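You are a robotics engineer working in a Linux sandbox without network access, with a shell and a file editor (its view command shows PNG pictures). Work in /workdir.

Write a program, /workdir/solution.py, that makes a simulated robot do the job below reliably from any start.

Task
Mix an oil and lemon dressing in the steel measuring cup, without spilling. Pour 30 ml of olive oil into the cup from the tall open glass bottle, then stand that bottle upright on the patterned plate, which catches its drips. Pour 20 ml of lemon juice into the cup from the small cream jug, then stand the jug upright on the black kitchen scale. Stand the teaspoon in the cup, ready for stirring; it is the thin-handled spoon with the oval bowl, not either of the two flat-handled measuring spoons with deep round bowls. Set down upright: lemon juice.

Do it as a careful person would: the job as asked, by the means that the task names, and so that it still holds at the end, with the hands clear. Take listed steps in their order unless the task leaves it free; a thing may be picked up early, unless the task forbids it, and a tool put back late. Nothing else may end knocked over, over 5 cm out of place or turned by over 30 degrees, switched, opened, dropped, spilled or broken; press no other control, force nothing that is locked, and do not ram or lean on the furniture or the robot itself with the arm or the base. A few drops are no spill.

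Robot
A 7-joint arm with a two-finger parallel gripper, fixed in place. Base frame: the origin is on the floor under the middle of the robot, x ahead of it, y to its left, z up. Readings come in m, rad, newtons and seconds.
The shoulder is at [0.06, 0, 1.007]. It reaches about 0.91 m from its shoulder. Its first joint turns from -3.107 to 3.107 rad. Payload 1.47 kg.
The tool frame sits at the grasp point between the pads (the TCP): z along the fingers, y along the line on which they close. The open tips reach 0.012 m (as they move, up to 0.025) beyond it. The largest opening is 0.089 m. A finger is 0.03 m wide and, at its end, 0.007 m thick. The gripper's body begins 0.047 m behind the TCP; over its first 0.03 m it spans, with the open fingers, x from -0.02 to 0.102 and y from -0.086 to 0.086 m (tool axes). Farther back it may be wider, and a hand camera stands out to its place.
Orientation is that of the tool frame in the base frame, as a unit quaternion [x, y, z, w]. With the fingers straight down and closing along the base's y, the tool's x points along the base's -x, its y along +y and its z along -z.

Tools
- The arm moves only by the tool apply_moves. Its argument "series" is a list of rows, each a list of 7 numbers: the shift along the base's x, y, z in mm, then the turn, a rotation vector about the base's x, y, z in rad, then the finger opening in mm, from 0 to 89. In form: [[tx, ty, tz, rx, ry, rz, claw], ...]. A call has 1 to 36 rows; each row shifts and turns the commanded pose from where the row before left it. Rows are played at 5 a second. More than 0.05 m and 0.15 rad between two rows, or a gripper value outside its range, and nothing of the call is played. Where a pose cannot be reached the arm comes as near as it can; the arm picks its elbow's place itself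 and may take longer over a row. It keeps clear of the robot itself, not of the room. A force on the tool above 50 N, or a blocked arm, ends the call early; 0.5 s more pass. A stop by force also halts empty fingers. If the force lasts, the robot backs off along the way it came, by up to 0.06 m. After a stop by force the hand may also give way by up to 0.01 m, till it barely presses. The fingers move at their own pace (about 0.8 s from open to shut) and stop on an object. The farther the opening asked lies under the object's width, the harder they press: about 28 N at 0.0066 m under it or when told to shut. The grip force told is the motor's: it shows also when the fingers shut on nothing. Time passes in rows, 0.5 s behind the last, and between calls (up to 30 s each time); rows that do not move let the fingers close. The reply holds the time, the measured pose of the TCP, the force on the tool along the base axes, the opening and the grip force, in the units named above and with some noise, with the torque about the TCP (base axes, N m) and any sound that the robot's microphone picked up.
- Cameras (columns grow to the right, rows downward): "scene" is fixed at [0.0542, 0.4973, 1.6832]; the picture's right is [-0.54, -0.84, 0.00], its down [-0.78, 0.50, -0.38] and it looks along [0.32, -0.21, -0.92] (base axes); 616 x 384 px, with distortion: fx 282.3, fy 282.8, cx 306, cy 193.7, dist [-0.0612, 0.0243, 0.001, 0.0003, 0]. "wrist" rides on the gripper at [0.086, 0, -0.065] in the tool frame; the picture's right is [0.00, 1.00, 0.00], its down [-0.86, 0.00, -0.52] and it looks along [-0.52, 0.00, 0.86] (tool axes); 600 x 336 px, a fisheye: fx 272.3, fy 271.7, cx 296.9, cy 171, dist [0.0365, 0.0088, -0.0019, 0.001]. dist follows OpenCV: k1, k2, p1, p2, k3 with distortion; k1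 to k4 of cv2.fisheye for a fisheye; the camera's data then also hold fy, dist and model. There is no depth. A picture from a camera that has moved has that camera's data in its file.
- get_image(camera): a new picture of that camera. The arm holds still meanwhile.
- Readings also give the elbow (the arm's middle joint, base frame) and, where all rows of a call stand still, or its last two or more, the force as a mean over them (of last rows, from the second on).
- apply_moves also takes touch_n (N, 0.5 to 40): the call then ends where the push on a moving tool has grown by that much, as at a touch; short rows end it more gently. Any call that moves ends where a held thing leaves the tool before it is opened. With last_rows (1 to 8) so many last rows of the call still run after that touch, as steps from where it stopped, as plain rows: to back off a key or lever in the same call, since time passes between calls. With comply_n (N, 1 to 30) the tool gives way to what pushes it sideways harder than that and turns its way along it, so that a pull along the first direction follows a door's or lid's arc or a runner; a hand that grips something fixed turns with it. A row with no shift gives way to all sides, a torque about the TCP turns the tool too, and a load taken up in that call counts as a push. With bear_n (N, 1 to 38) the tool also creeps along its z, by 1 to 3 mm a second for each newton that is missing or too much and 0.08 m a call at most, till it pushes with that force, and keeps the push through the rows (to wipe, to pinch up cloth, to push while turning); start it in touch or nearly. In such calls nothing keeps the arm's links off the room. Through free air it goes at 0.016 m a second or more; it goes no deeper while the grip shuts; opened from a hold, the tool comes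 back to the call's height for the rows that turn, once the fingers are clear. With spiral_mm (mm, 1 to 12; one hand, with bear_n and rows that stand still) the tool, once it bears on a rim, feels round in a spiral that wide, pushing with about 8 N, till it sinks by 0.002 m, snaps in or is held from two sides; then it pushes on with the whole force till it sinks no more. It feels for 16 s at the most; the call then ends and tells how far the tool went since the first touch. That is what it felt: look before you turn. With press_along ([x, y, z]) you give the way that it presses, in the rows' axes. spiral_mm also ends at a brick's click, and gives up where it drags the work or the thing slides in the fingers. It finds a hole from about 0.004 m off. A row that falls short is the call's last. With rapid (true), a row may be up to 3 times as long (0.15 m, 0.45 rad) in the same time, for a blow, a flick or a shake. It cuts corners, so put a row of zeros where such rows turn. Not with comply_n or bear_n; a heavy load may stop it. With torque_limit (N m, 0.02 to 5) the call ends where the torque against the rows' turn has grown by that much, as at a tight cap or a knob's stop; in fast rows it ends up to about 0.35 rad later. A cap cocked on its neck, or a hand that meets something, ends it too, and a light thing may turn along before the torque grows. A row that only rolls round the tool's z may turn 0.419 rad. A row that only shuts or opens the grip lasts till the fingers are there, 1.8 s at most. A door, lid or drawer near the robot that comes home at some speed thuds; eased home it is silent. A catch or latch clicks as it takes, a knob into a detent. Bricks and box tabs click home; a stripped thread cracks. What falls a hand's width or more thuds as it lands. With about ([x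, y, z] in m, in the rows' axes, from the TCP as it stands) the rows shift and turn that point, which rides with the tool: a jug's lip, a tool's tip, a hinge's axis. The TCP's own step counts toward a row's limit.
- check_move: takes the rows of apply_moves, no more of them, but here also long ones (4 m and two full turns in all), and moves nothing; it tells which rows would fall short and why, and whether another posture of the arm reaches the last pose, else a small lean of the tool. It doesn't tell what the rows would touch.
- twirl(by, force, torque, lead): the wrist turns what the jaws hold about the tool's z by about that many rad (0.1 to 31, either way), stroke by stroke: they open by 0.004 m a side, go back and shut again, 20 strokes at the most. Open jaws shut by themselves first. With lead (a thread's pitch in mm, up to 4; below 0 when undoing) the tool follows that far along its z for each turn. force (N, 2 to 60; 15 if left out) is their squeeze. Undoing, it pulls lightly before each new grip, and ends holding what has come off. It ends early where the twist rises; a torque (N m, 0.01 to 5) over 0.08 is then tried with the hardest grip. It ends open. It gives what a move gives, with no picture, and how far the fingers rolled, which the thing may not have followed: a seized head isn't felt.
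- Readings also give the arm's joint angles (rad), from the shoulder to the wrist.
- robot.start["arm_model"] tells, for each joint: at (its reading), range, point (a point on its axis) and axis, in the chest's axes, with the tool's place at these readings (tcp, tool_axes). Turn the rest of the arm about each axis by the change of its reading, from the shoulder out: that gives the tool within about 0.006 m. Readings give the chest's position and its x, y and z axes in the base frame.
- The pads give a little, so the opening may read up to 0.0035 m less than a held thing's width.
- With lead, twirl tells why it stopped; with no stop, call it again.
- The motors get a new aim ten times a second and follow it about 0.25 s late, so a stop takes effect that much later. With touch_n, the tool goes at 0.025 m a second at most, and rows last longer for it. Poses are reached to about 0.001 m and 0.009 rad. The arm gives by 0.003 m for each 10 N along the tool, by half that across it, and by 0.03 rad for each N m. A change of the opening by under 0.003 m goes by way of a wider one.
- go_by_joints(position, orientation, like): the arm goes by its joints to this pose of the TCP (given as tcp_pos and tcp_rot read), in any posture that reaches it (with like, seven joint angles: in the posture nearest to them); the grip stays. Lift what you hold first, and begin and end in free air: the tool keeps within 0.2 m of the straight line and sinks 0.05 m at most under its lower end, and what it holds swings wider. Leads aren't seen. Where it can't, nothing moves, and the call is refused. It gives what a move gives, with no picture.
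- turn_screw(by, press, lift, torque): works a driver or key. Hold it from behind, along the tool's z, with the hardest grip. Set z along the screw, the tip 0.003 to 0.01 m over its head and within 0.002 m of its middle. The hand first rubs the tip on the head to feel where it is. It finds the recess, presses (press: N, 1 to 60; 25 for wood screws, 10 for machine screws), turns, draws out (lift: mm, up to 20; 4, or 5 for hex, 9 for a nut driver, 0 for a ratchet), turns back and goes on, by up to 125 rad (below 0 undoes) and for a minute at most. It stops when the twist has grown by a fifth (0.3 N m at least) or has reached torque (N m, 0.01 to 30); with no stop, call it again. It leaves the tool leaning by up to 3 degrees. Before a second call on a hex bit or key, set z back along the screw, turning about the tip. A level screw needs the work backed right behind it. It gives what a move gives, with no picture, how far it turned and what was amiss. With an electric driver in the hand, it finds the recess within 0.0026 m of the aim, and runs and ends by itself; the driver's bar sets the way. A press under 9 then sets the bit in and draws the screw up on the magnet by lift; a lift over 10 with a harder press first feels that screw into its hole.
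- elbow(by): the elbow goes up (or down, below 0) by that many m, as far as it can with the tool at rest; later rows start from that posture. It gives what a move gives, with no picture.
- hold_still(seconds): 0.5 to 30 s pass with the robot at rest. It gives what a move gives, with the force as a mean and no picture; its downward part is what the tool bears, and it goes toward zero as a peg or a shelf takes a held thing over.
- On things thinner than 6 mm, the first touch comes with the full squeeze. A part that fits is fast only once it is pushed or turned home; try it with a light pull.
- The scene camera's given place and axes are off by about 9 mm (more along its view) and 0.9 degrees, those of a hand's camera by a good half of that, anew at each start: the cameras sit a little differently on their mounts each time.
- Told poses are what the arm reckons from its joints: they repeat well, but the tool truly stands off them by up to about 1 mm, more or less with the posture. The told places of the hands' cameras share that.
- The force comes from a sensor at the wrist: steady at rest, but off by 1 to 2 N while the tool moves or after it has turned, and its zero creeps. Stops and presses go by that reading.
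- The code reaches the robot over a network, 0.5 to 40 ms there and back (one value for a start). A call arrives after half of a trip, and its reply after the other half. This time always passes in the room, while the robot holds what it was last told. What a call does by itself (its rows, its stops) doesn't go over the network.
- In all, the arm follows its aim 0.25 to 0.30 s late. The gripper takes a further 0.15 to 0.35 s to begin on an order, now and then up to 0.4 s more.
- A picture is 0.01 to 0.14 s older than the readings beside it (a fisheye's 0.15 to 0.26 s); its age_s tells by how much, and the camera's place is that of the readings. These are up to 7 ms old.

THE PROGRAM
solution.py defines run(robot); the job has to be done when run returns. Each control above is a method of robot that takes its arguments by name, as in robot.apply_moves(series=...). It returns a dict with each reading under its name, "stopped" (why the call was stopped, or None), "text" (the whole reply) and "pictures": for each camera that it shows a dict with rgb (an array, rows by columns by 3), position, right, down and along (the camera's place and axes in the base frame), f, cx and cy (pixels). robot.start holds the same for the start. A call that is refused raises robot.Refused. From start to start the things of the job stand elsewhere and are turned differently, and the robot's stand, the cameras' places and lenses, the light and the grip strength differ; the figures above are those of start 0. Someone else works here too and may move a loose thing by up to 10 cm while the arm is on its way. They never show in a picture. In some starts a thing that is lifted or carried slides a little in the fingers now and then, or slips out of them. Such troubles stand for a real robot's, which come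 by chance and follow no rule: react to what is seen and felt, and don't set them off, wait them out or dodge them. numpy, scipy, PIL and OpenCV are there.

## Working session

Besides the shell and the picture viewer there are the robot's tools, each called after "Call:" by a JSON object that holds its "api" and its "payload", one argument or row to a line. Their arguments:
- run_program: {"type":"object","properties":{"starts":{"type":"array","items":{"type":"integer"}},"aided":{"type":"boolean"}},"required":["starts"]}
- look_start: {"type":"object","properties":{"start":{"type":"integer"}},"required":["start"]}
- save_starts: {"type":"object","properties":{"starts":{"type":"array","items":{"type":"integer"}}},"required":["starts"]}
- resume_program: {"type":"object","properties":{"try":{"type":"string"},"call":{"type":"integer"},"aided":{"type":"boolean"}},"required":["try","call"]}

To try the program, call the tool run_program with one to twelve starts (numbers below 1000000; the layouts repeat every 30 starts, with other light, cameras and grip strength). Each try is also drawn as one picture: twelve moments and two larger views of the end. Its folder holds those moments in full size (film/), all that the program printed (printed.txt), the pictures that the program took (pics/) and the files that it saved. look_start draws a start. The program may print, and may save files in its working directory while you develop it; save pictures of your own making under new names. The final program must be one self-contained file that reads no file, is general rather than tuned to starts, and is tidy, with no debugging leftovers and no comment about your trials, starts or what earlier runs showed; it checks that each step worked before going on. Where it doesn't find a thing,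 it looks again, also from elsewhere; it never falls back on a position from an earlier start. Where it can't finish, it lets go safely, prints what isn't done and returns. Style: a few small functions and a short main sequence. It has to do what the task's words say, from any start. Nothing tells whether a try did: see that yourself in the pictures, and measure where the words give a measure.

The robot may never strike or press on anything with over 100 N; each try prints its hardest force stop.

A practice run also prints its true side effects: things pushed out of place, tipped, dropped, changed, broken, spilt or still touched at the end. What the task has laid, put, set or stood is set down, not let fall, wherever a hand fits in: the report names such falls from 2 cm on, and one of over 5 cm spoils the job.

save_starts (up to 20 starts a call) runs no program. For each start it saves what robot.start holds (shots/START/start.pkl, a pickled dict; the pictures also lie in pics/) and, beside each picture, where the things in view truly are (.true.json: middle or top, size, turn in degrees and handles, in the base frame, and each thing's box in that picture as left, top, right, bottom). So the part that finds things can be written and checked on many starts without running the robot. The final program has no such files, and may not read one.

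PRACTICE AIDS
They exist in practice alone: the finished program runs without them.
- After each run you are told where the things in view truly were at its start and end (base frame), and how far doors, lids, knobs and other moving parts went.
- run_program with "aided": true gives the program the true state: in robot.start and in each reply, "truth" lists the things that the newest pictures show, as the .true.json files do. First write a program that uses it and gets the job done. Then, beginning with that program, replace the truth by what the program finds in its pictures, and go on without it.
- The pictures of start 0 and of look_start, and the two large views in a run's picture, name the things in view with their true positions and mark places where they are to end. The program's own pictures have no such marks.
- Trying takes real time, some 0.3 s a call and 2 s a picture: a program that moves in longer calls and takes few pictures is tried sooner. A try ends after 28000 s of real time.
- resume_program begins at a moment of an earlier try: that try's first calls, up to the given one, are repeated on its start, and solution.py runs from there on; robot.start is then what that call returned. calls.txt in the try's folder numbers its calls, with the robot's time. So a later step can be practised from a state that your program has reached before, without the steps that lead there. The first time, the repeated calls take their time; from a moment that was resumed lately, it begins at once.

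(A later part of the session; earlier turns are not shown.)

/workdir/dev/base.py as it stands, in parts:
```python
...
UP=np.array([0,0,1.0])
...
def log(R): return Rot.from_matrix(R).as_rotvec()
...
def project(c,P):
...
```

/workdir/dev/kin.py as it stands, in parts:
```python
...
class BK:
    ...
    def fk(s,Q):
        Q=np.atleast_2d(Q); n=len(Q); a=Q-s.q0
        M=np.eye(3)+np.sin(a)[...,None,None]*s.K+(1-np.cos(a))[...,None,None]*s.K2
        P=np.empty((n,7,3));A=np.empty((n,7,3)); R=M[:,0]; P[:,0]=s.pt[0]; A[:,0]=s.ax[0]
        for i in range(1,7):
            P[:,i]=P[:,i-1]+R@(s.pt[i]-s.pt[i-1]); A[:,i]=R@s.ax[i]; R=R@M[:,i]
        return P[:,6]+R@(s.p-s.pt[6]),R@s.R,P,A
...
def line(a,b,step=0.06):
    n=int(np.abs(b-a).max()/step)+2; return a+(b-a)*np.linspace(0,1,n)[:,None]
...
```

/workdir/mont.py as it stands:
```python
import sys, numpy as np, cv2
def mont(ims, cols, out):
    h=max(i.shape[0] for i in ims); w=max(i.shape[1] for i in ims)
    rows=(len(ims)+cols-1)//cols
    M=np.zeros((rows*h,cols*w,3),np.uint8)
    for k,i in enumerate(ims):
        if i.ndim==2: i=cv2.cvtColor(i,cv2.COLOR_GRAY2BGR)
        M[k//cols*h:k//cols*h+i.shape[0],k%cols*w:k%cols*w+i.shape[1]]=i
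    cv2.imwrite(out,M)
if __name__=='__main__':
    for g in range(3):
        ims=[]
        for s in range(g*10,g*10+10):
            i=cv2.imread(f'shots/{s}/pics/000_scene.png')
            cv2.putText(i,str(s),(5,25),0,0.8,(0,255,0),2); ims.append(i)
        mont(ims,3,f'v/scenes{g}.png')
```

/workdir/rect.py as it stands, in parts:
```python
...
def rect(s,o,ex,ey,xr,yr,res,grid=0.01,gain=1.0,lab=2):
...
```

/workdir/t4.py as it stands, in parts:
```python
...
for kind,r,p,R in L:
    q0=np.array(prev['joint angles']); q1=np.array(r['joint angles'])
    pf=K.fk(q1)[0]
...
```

View /workdir/v/s.png

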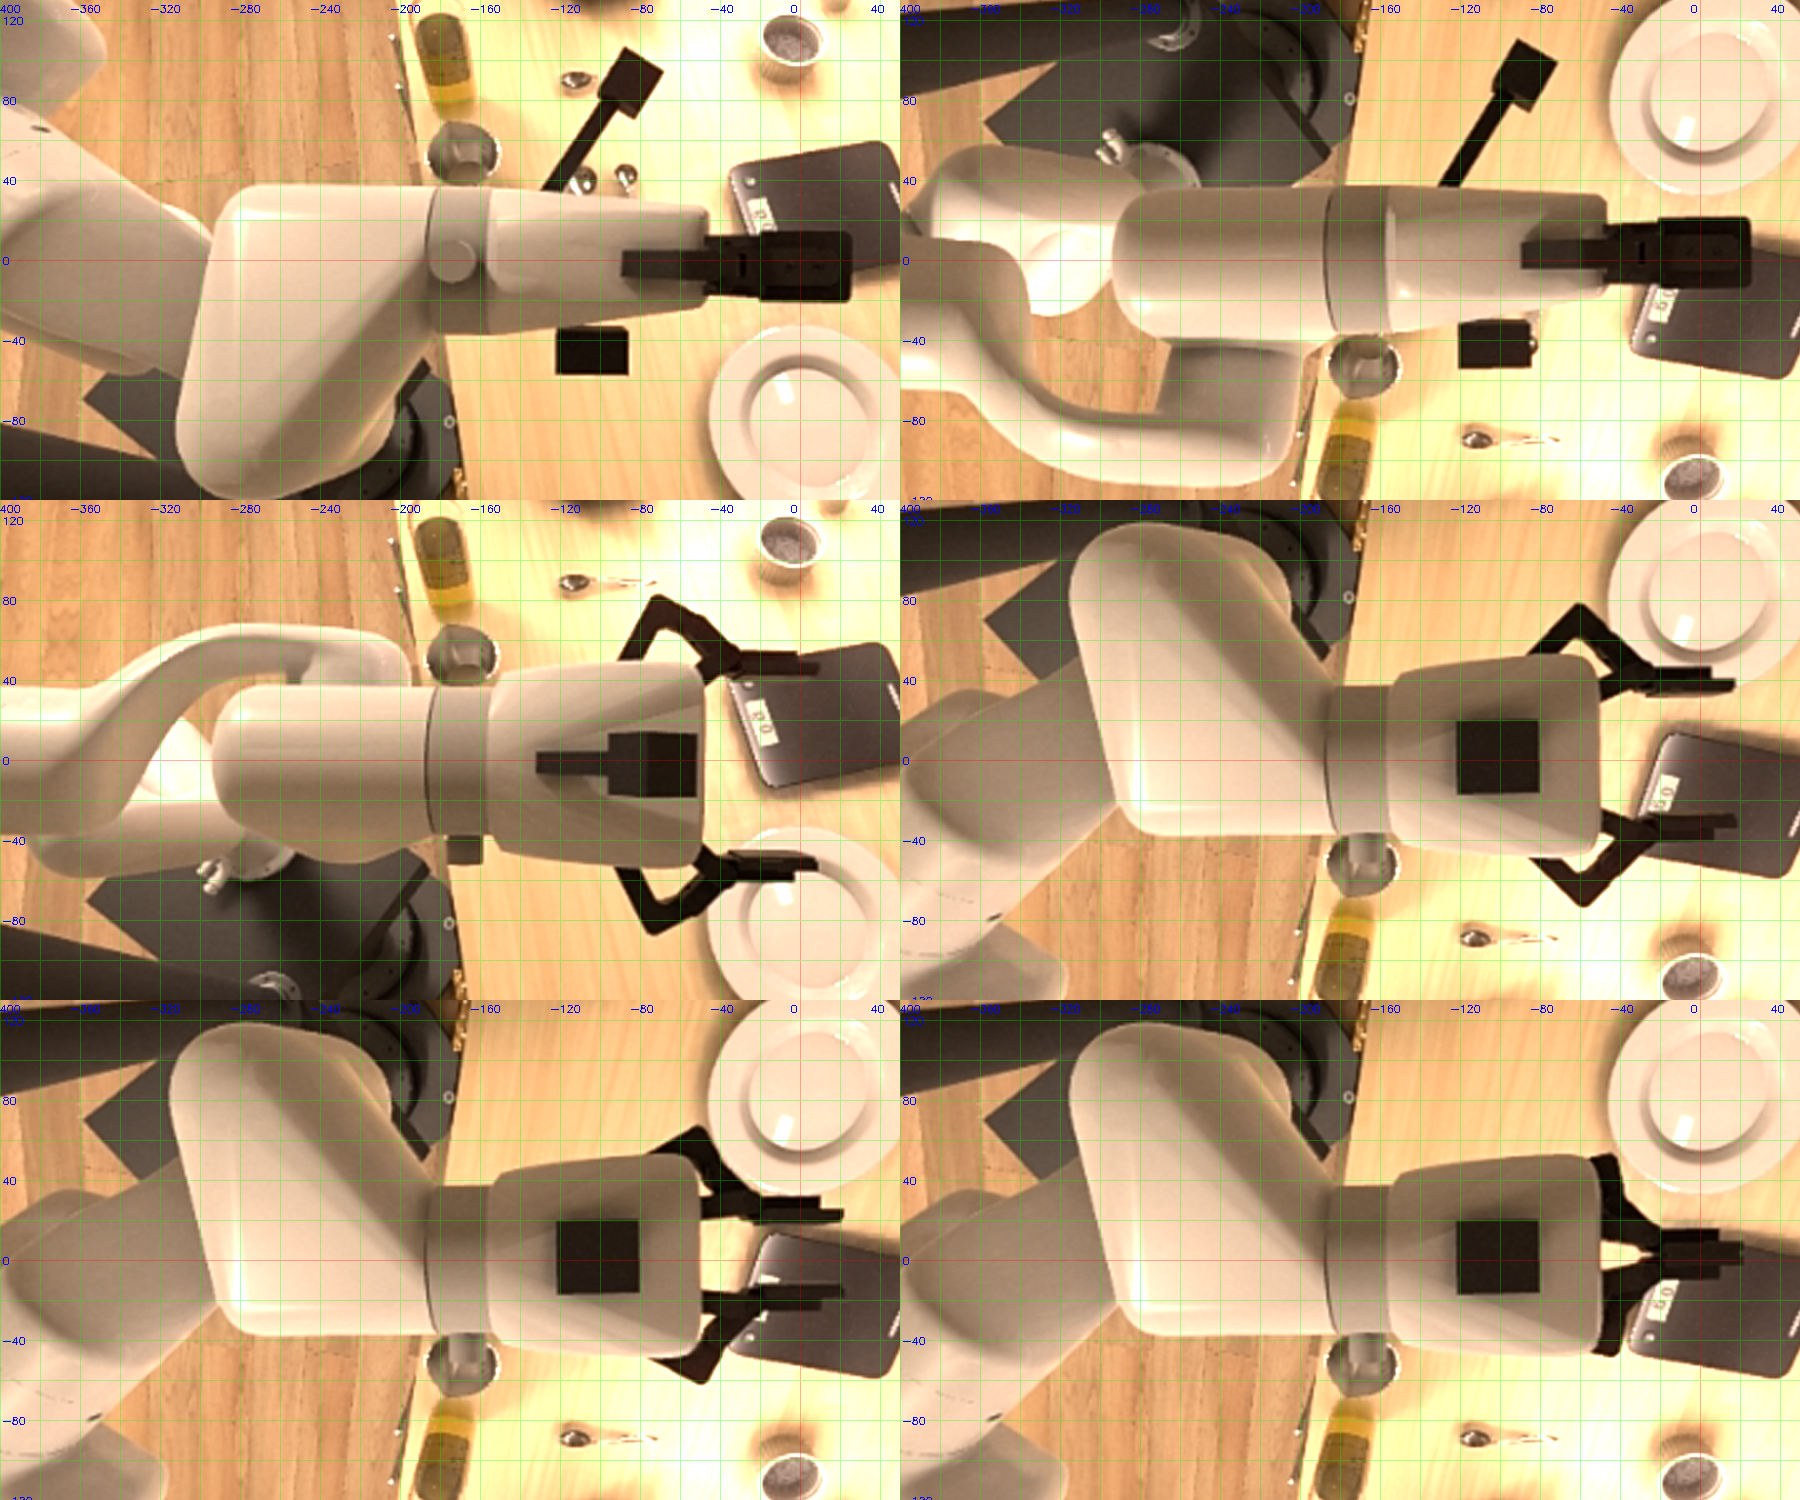

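```bash
cd /workdir
python3 - <<'E'
from rect import *
S=pickle.load(open('runs/006_start0/e2.pkl','rb'))['shots']
S1=pickle.load(open('runs/004_start0/e1.pkl','rb'))['shots']
ims=[]
def side(s,o,xr,yr,res,g=1):
    d=np.array(o)-s['position']; d[2]=0; d/=np.linalg.norm(d); print(s['position'])
    return rect(s,o,np.cross(d,UP),UP,xr,yr,res,0.01,g)
b=[0.443,0.084,0.9]
for s in (S[12],S[13],S1[14]): ims.append(side(s,b,(-0.06,0.06),(-0.03,0.29),0.0003))
ims.append(rect(S[15],[0.59,0.236,0.905],np.array([np.sin(np.radians(-127)),-np.cos(np.radians(-127)),0]),np.array([np.cos(np.radians(-127)),np.sin(np.radians(-127)),0]),(-0.04,0.04),(-0.096,0.096),0.0002))
mont(ims,4,'v/s.png')
a=np.radians(-116); ex=np.array([np.cos(a),np.sin(a),0]); ey=np.cross(UP,ex); j=np.array([0.047,0.535,0.9])
ims=[rect(S1[3],j+[0,0,0.1],ex,ey,(-0.075,0.075),(-0.06,0.06),0.00025,0.01,1.6),rect(S1[4],j+[0,0,0.1],ex,ey,(-0.075,0.075),(-0.06,0.06),0.00025,0.01,1.6),
 rect(S1[6],j,ex,UP,(-0.075,0.075),(-0.02,0.14),0.00025,0.01,1.6),side(S[14],j-ex*0.02,(-0.08,0.07),(-0.02,0.14),0.00025,1.6)]
a=np.radians(-59); ex=np.array([np.cos(a),np.sin(a),0]); ey=np.cross(UP,ex); c=np.array([0.352,0.181,0.9])
ims+=[rect(S1[7],c+[0,0,0.065],ex,ey,(-0.075,0.075),(-0.06,0.06),0.00025),rect(S1[7],c+[0,0,0.001],ex,ey,(-0.075,0.075),(-0.06,0.06),0.00025)]
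mont(ims,3,'v/s2.png')
E
```

```text
[ 0.4878 -0.1717  1.2241]
[ 0.3394 -0.0946  1.1686]
[0.328  0.2829 1.2562]
[0.1286 0.3934 1.0641]
```

View /workdir/v/s.png

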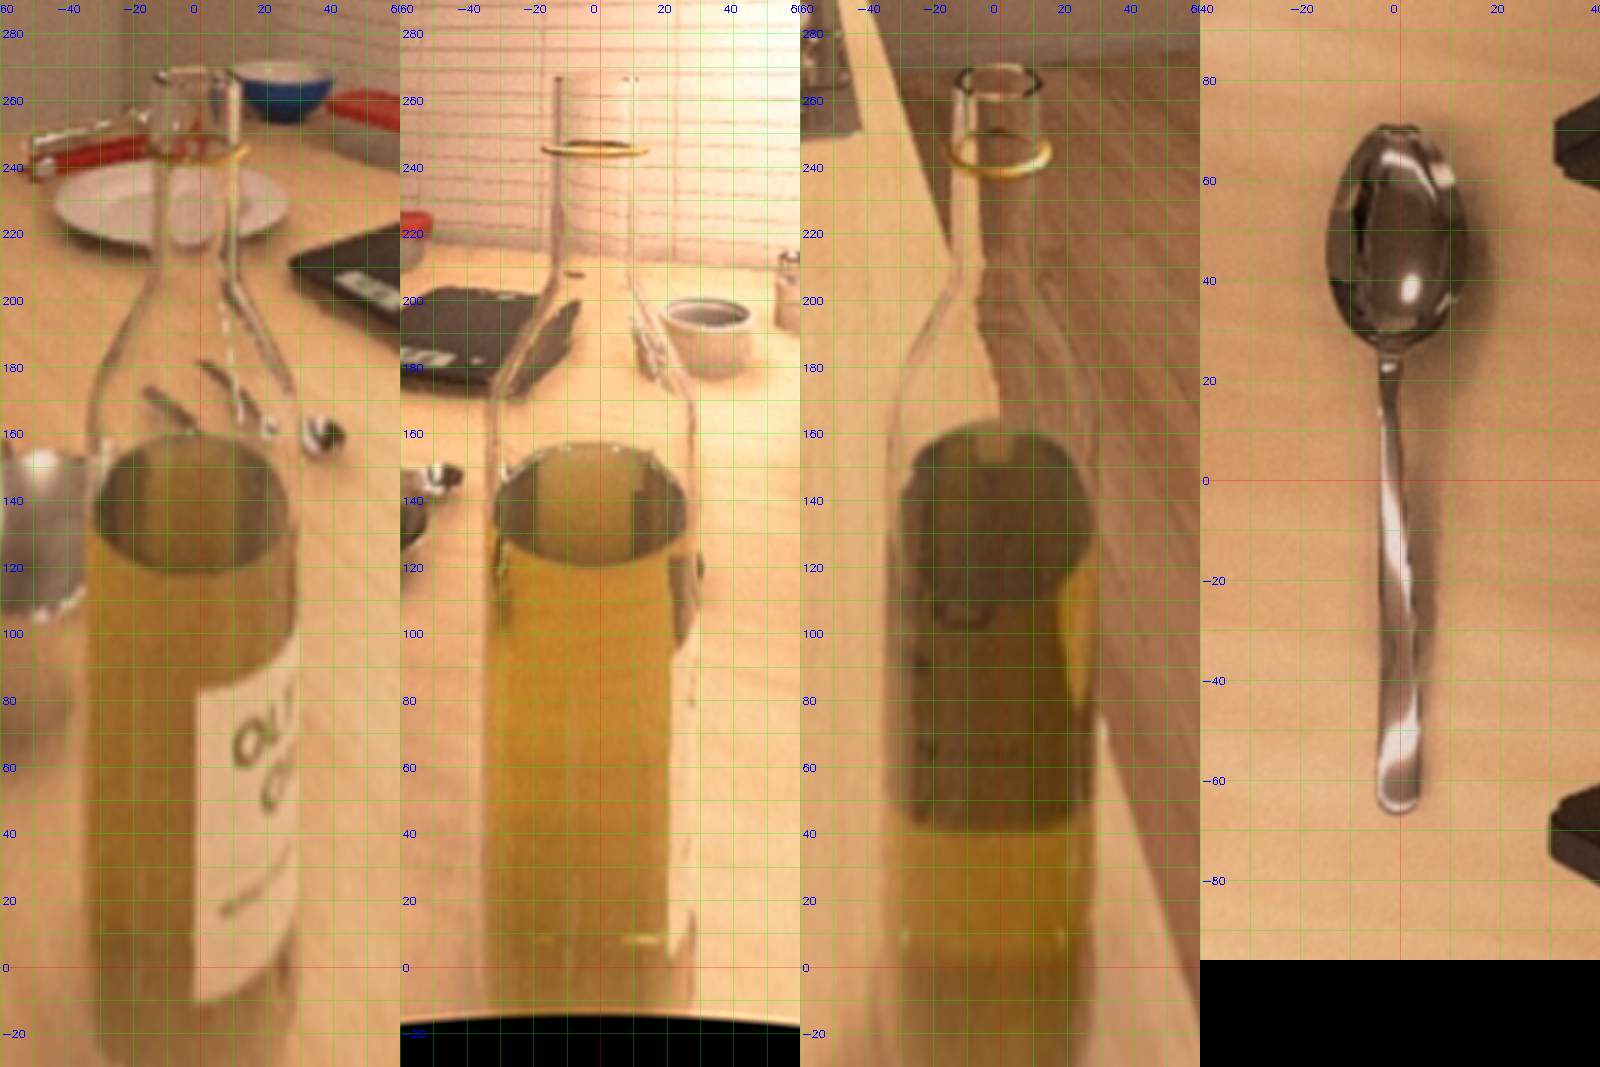

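View /workdir/v/s2.png

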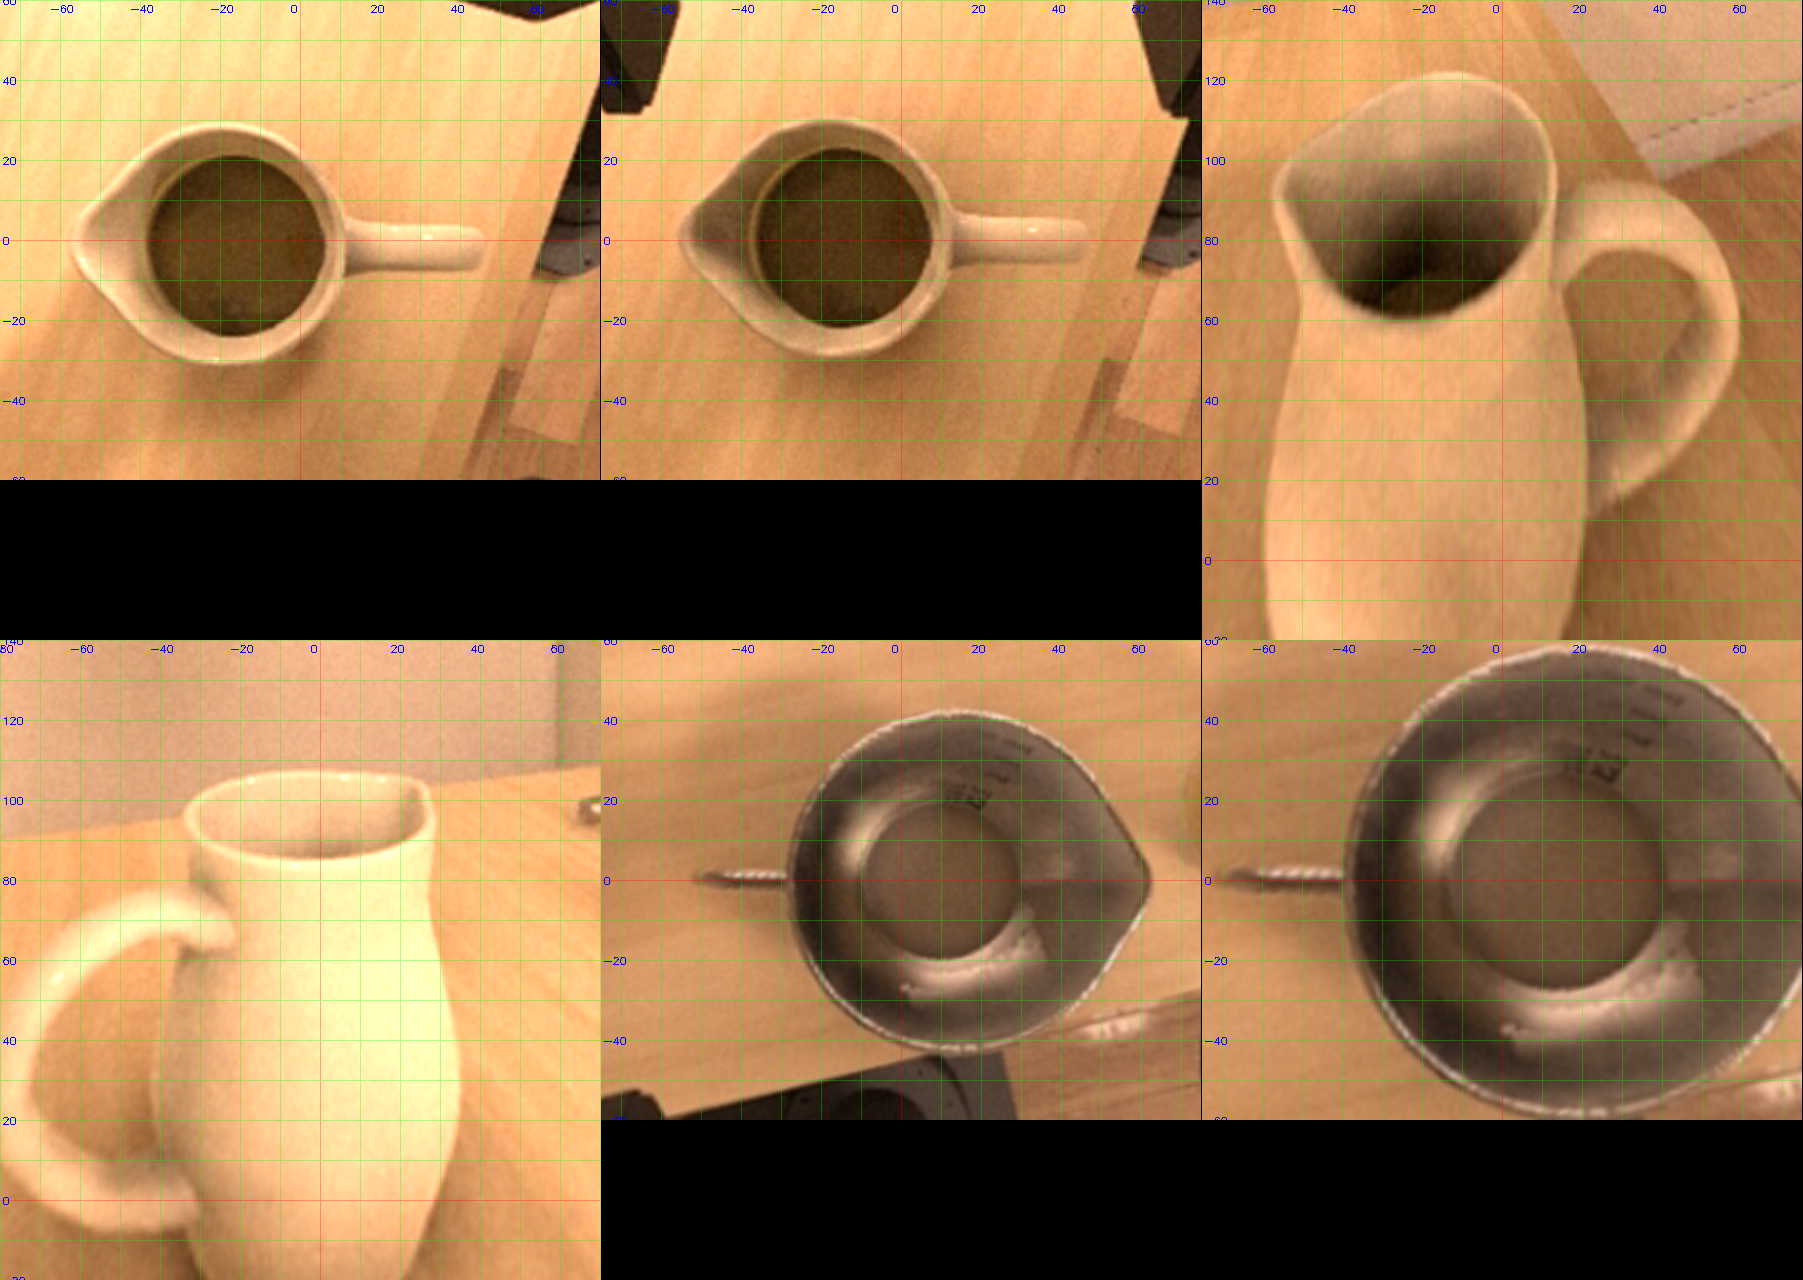

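```bash
cd /workdir
python3 - <<'E'
from rect import *
exec(open('dev/kin.py').read())
d=pickle.load(open('runs/006_start0/e2.pkl','rb')); K=BK(d['start'])
for k in (0,10,11):
    s=d['shots'][k]; p,R,P,A=K.fk(np.array(s['read']['joint angles'])); print(k,'j6 axis in tool',A[0,5]@R[0],'wrist',(P[0,4]-p[0])@R[0],'j5 axis',A[0,4]@R[0], 'elbow',(P[0,3]-p[0])@R[0])
for kind,r,p,R in d['log']:
    if kind=='joints': print(r['clock'],r['joint angles'],np.round((r['tcp_pos']-p)*1000,1),np.round(log(Rot.from_quat(r['tcp_rot']).as_matrix()@R.T),3))
print(d['log'][3][1]['text'])
ims=[]
for k in (0,10,12):
    s=d['shots'][k]
    im=cv2.resize(np.ascontiguousarray(s['rgb'][...,::-1]),None,fx=1.5,fy=1.5)
    p,R,P,A=K.fk(np.array(s['read']['joint angles']))
    for i in range(1,7):
        a,b=project(s,[P[0,i],P[0,i]+0.08*A[0,i]])*1.5
        cv2.circle(im,tuple(a.astype(int)),4,(0,0,255),-1); cv2.line(im,tuple(a.astype(int)),tuple(b.astype(int)),(0,255,0),2); cv2.putText(im,str(i+1),tuple(b.astype(int)),0,0.6,(255,0,0),2)
    ims.append(im)
mont(ims[:2],2,'v/s.png')
E
```

```text
0 j6 axis in tool [ 0.1839 -0.9829  0.0001] wrist [-0.0746 -0.014  -0.2468] j5 axis [-0.5526 -0.1034  0.827 ] elbow [ 0.0925  0.0954 -0.5356]
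10 j6 axis in tool [ 0.8081 -0.589   0.0001] wrist [-0.0447 -0.0615 -0.2468] j5 axis [-0.1113 -0.1526  0.982 ] elbow [-0.0011 -0.0856 -0.5944]
11 j6 axis in tool [ 0.0839 -0.9965  0.0001] wrist [-0.0756 -0.0065 -0.2468] j5 axis [-0.1804 -0.0152  0.9835] elbow [-0.09   -0.0024 -0.5977]
3.0 [1.428, -0.321, -0.555, 1.293, 0.094, 1.529, -2.082] [-0.3  0.4  0.2] [-0.002 -0.003 -0.004]
4.6 [1.382, -0.269, -0.267, 1.47, 0.555, 0.824, -1.464] [-0.3 -0.6 -0.3] [-0.001 -0.002 -0.002]
6.1 [0.88, -0.223, 0.389, 1.613, 1.232, 0.201, -0.962] [-0.   0.1 -0.4] [0.    0.002 0.004]
7.7 [1.265, -0.154, 0.33, 1.829, 1.443, -0.597, -0.185] [-0.4  0.1 -0.6] [ 0.004 -0.003  0.001]
9.4 [1.862, -0.168, -0.194, 1.817, 1.4, -0.682, 0.564] [ 0.1 -0.  -0.1] [0.001 0.005 0.001]
11.0 [2.236, -0.164, -0.525, 1.806, 1.384, -0.731, 1.318] [ 0.6  0.1 -0.5] [ 0.003  0.002 -0.002]
21.7 [1.508, -0.283, -0.073, 1.901, 0.646, -0.541, 0.621] [ 0.5 -0.3  0.5] [-0.    -0.002 -0.004]
23.3 [0.92, -0.405, 0.284, 1.988, -0.03, -0.367, -0.171] [ 0.8 -0.5  0. ] [ 0.002  0.    -0.002]
24.9 [0.229, -0.539, 0.714, 2.096, -0.691, -0.19, -0.941] [-0.2 -0.4 -0.8] [ 0.001 -0.004 -0.002]
26.3 [0.265, -0.532, 0.75, 2.133, -0.314, -0.183, -0.517] [0.5 0.2 0.1] [-0.003  0.004  0.002]
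28.0 [0.272, -0.532, 0.815, 2.143, 0.068, -0.182, -0.084] [0.4 0.4 0.1] [-0.003  0.001  0.   ]
29.6 [-0.279, -0.091, 0.997, 1.815, 0.094, 0.234, -0.499] [ 1.  -0.7 -0.3] [-0.001  0.002 -0.   ]
31.8 [-0.892, 0.325, 1.234, 1.487, 0.176, 0.653, -0.948] [-0.8  1.9 -0.3] [-0.001  0.003  0.   ]
33.2 [-1.248, 0.798, 1.426, 1.539, 0.262, 1.197, -1.239] [-0.7  2.  -0. ] [ 0.004 -0.001 -0.003]
35.5 [-1.595, 1.159, 1.515, 1.553, 0.422, 1.808, -1.611] [-0.1 -0.7 -0.3] [-0.004  0.001  0.001]
37.0 [-2.129, 1.141, 1.696, 2.145, 0.644, 1.443, -1.824] [ 0.2 -0.1 -0.1] [ 0.001 -0.004 -0.001]
38.4 [-2.649, 1.18, 1.869, 2.747, 0.824, 1.035, -1.995] [ 0.   0.3 -0.3] [ 0.005 -0.001 -0.003]
40.2 [-2.358, 1.326, 2.094, 2.779, 1.604, 0.997, -2.328] [0.3 0.4 0.4] [0.    0.001 0.003]
41.9 [-2.286, 1.255, 2.419, 2.838, 2.449, 1.175, -2.498] [ 0.2  0.3 -0.1] [-0.001 -0.002  0.001]
43.2 [-1.838, 0.756, 2.44, 2.786, 2.192, 1.127, -2.616] [-0.8  1.2 -1.2] [ 0.002 -0.002  0.   ]
44.6 [-1.421, 0.211, 2.464, 2.735, 1.939, 1.133, -2.67] [ 0.2 -0.3 -0.7] [-0.001 -0.     0.002]
46.5 [-1.492, -0.143, 2.395, 2.046, 2.199, 0.305, -2.433] [ 0.6 -0.4 -0. ] [ 0.001 -0.     0.004]
48.2 [-1.89, -0.459, 2.697, 1.344, 2.457, -0.583, -2.241] [ 0.4 -0.1  0.1] [0.002 0.003 0.003]
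49.7 [-2.087, -0.798, 2.695, 1.176, 2.705, -1.121, -1.569] [ 0.4 -0.8 -0.3] [ 0.002  0.001 -0.001]
clock: 6.1
tcp_pos: [0.2179, 0.5459, 1.4887]
tcp_rot: [0.541, 0.41, 0.507, -0.532]
ft_force: [-0.4, 0.0, -0.7]
wrist_torque: [0.11, -0.02, -0.05]
gripper_width: 0.0888
gripper_force: 0.0
joint angles: [0.88, -0.223, 0.389, 1.613, 1.232, 0.201, -0.962]
elbow: [0.0329, -0.0011, 1.3029]
chest position: [-0.0001, 0.0, 1.007]
chest axes: [[1.0, 0.0, 0.0], [0.0, 1.0, 0.0], [0.0, 0.0, 1.0]]
```

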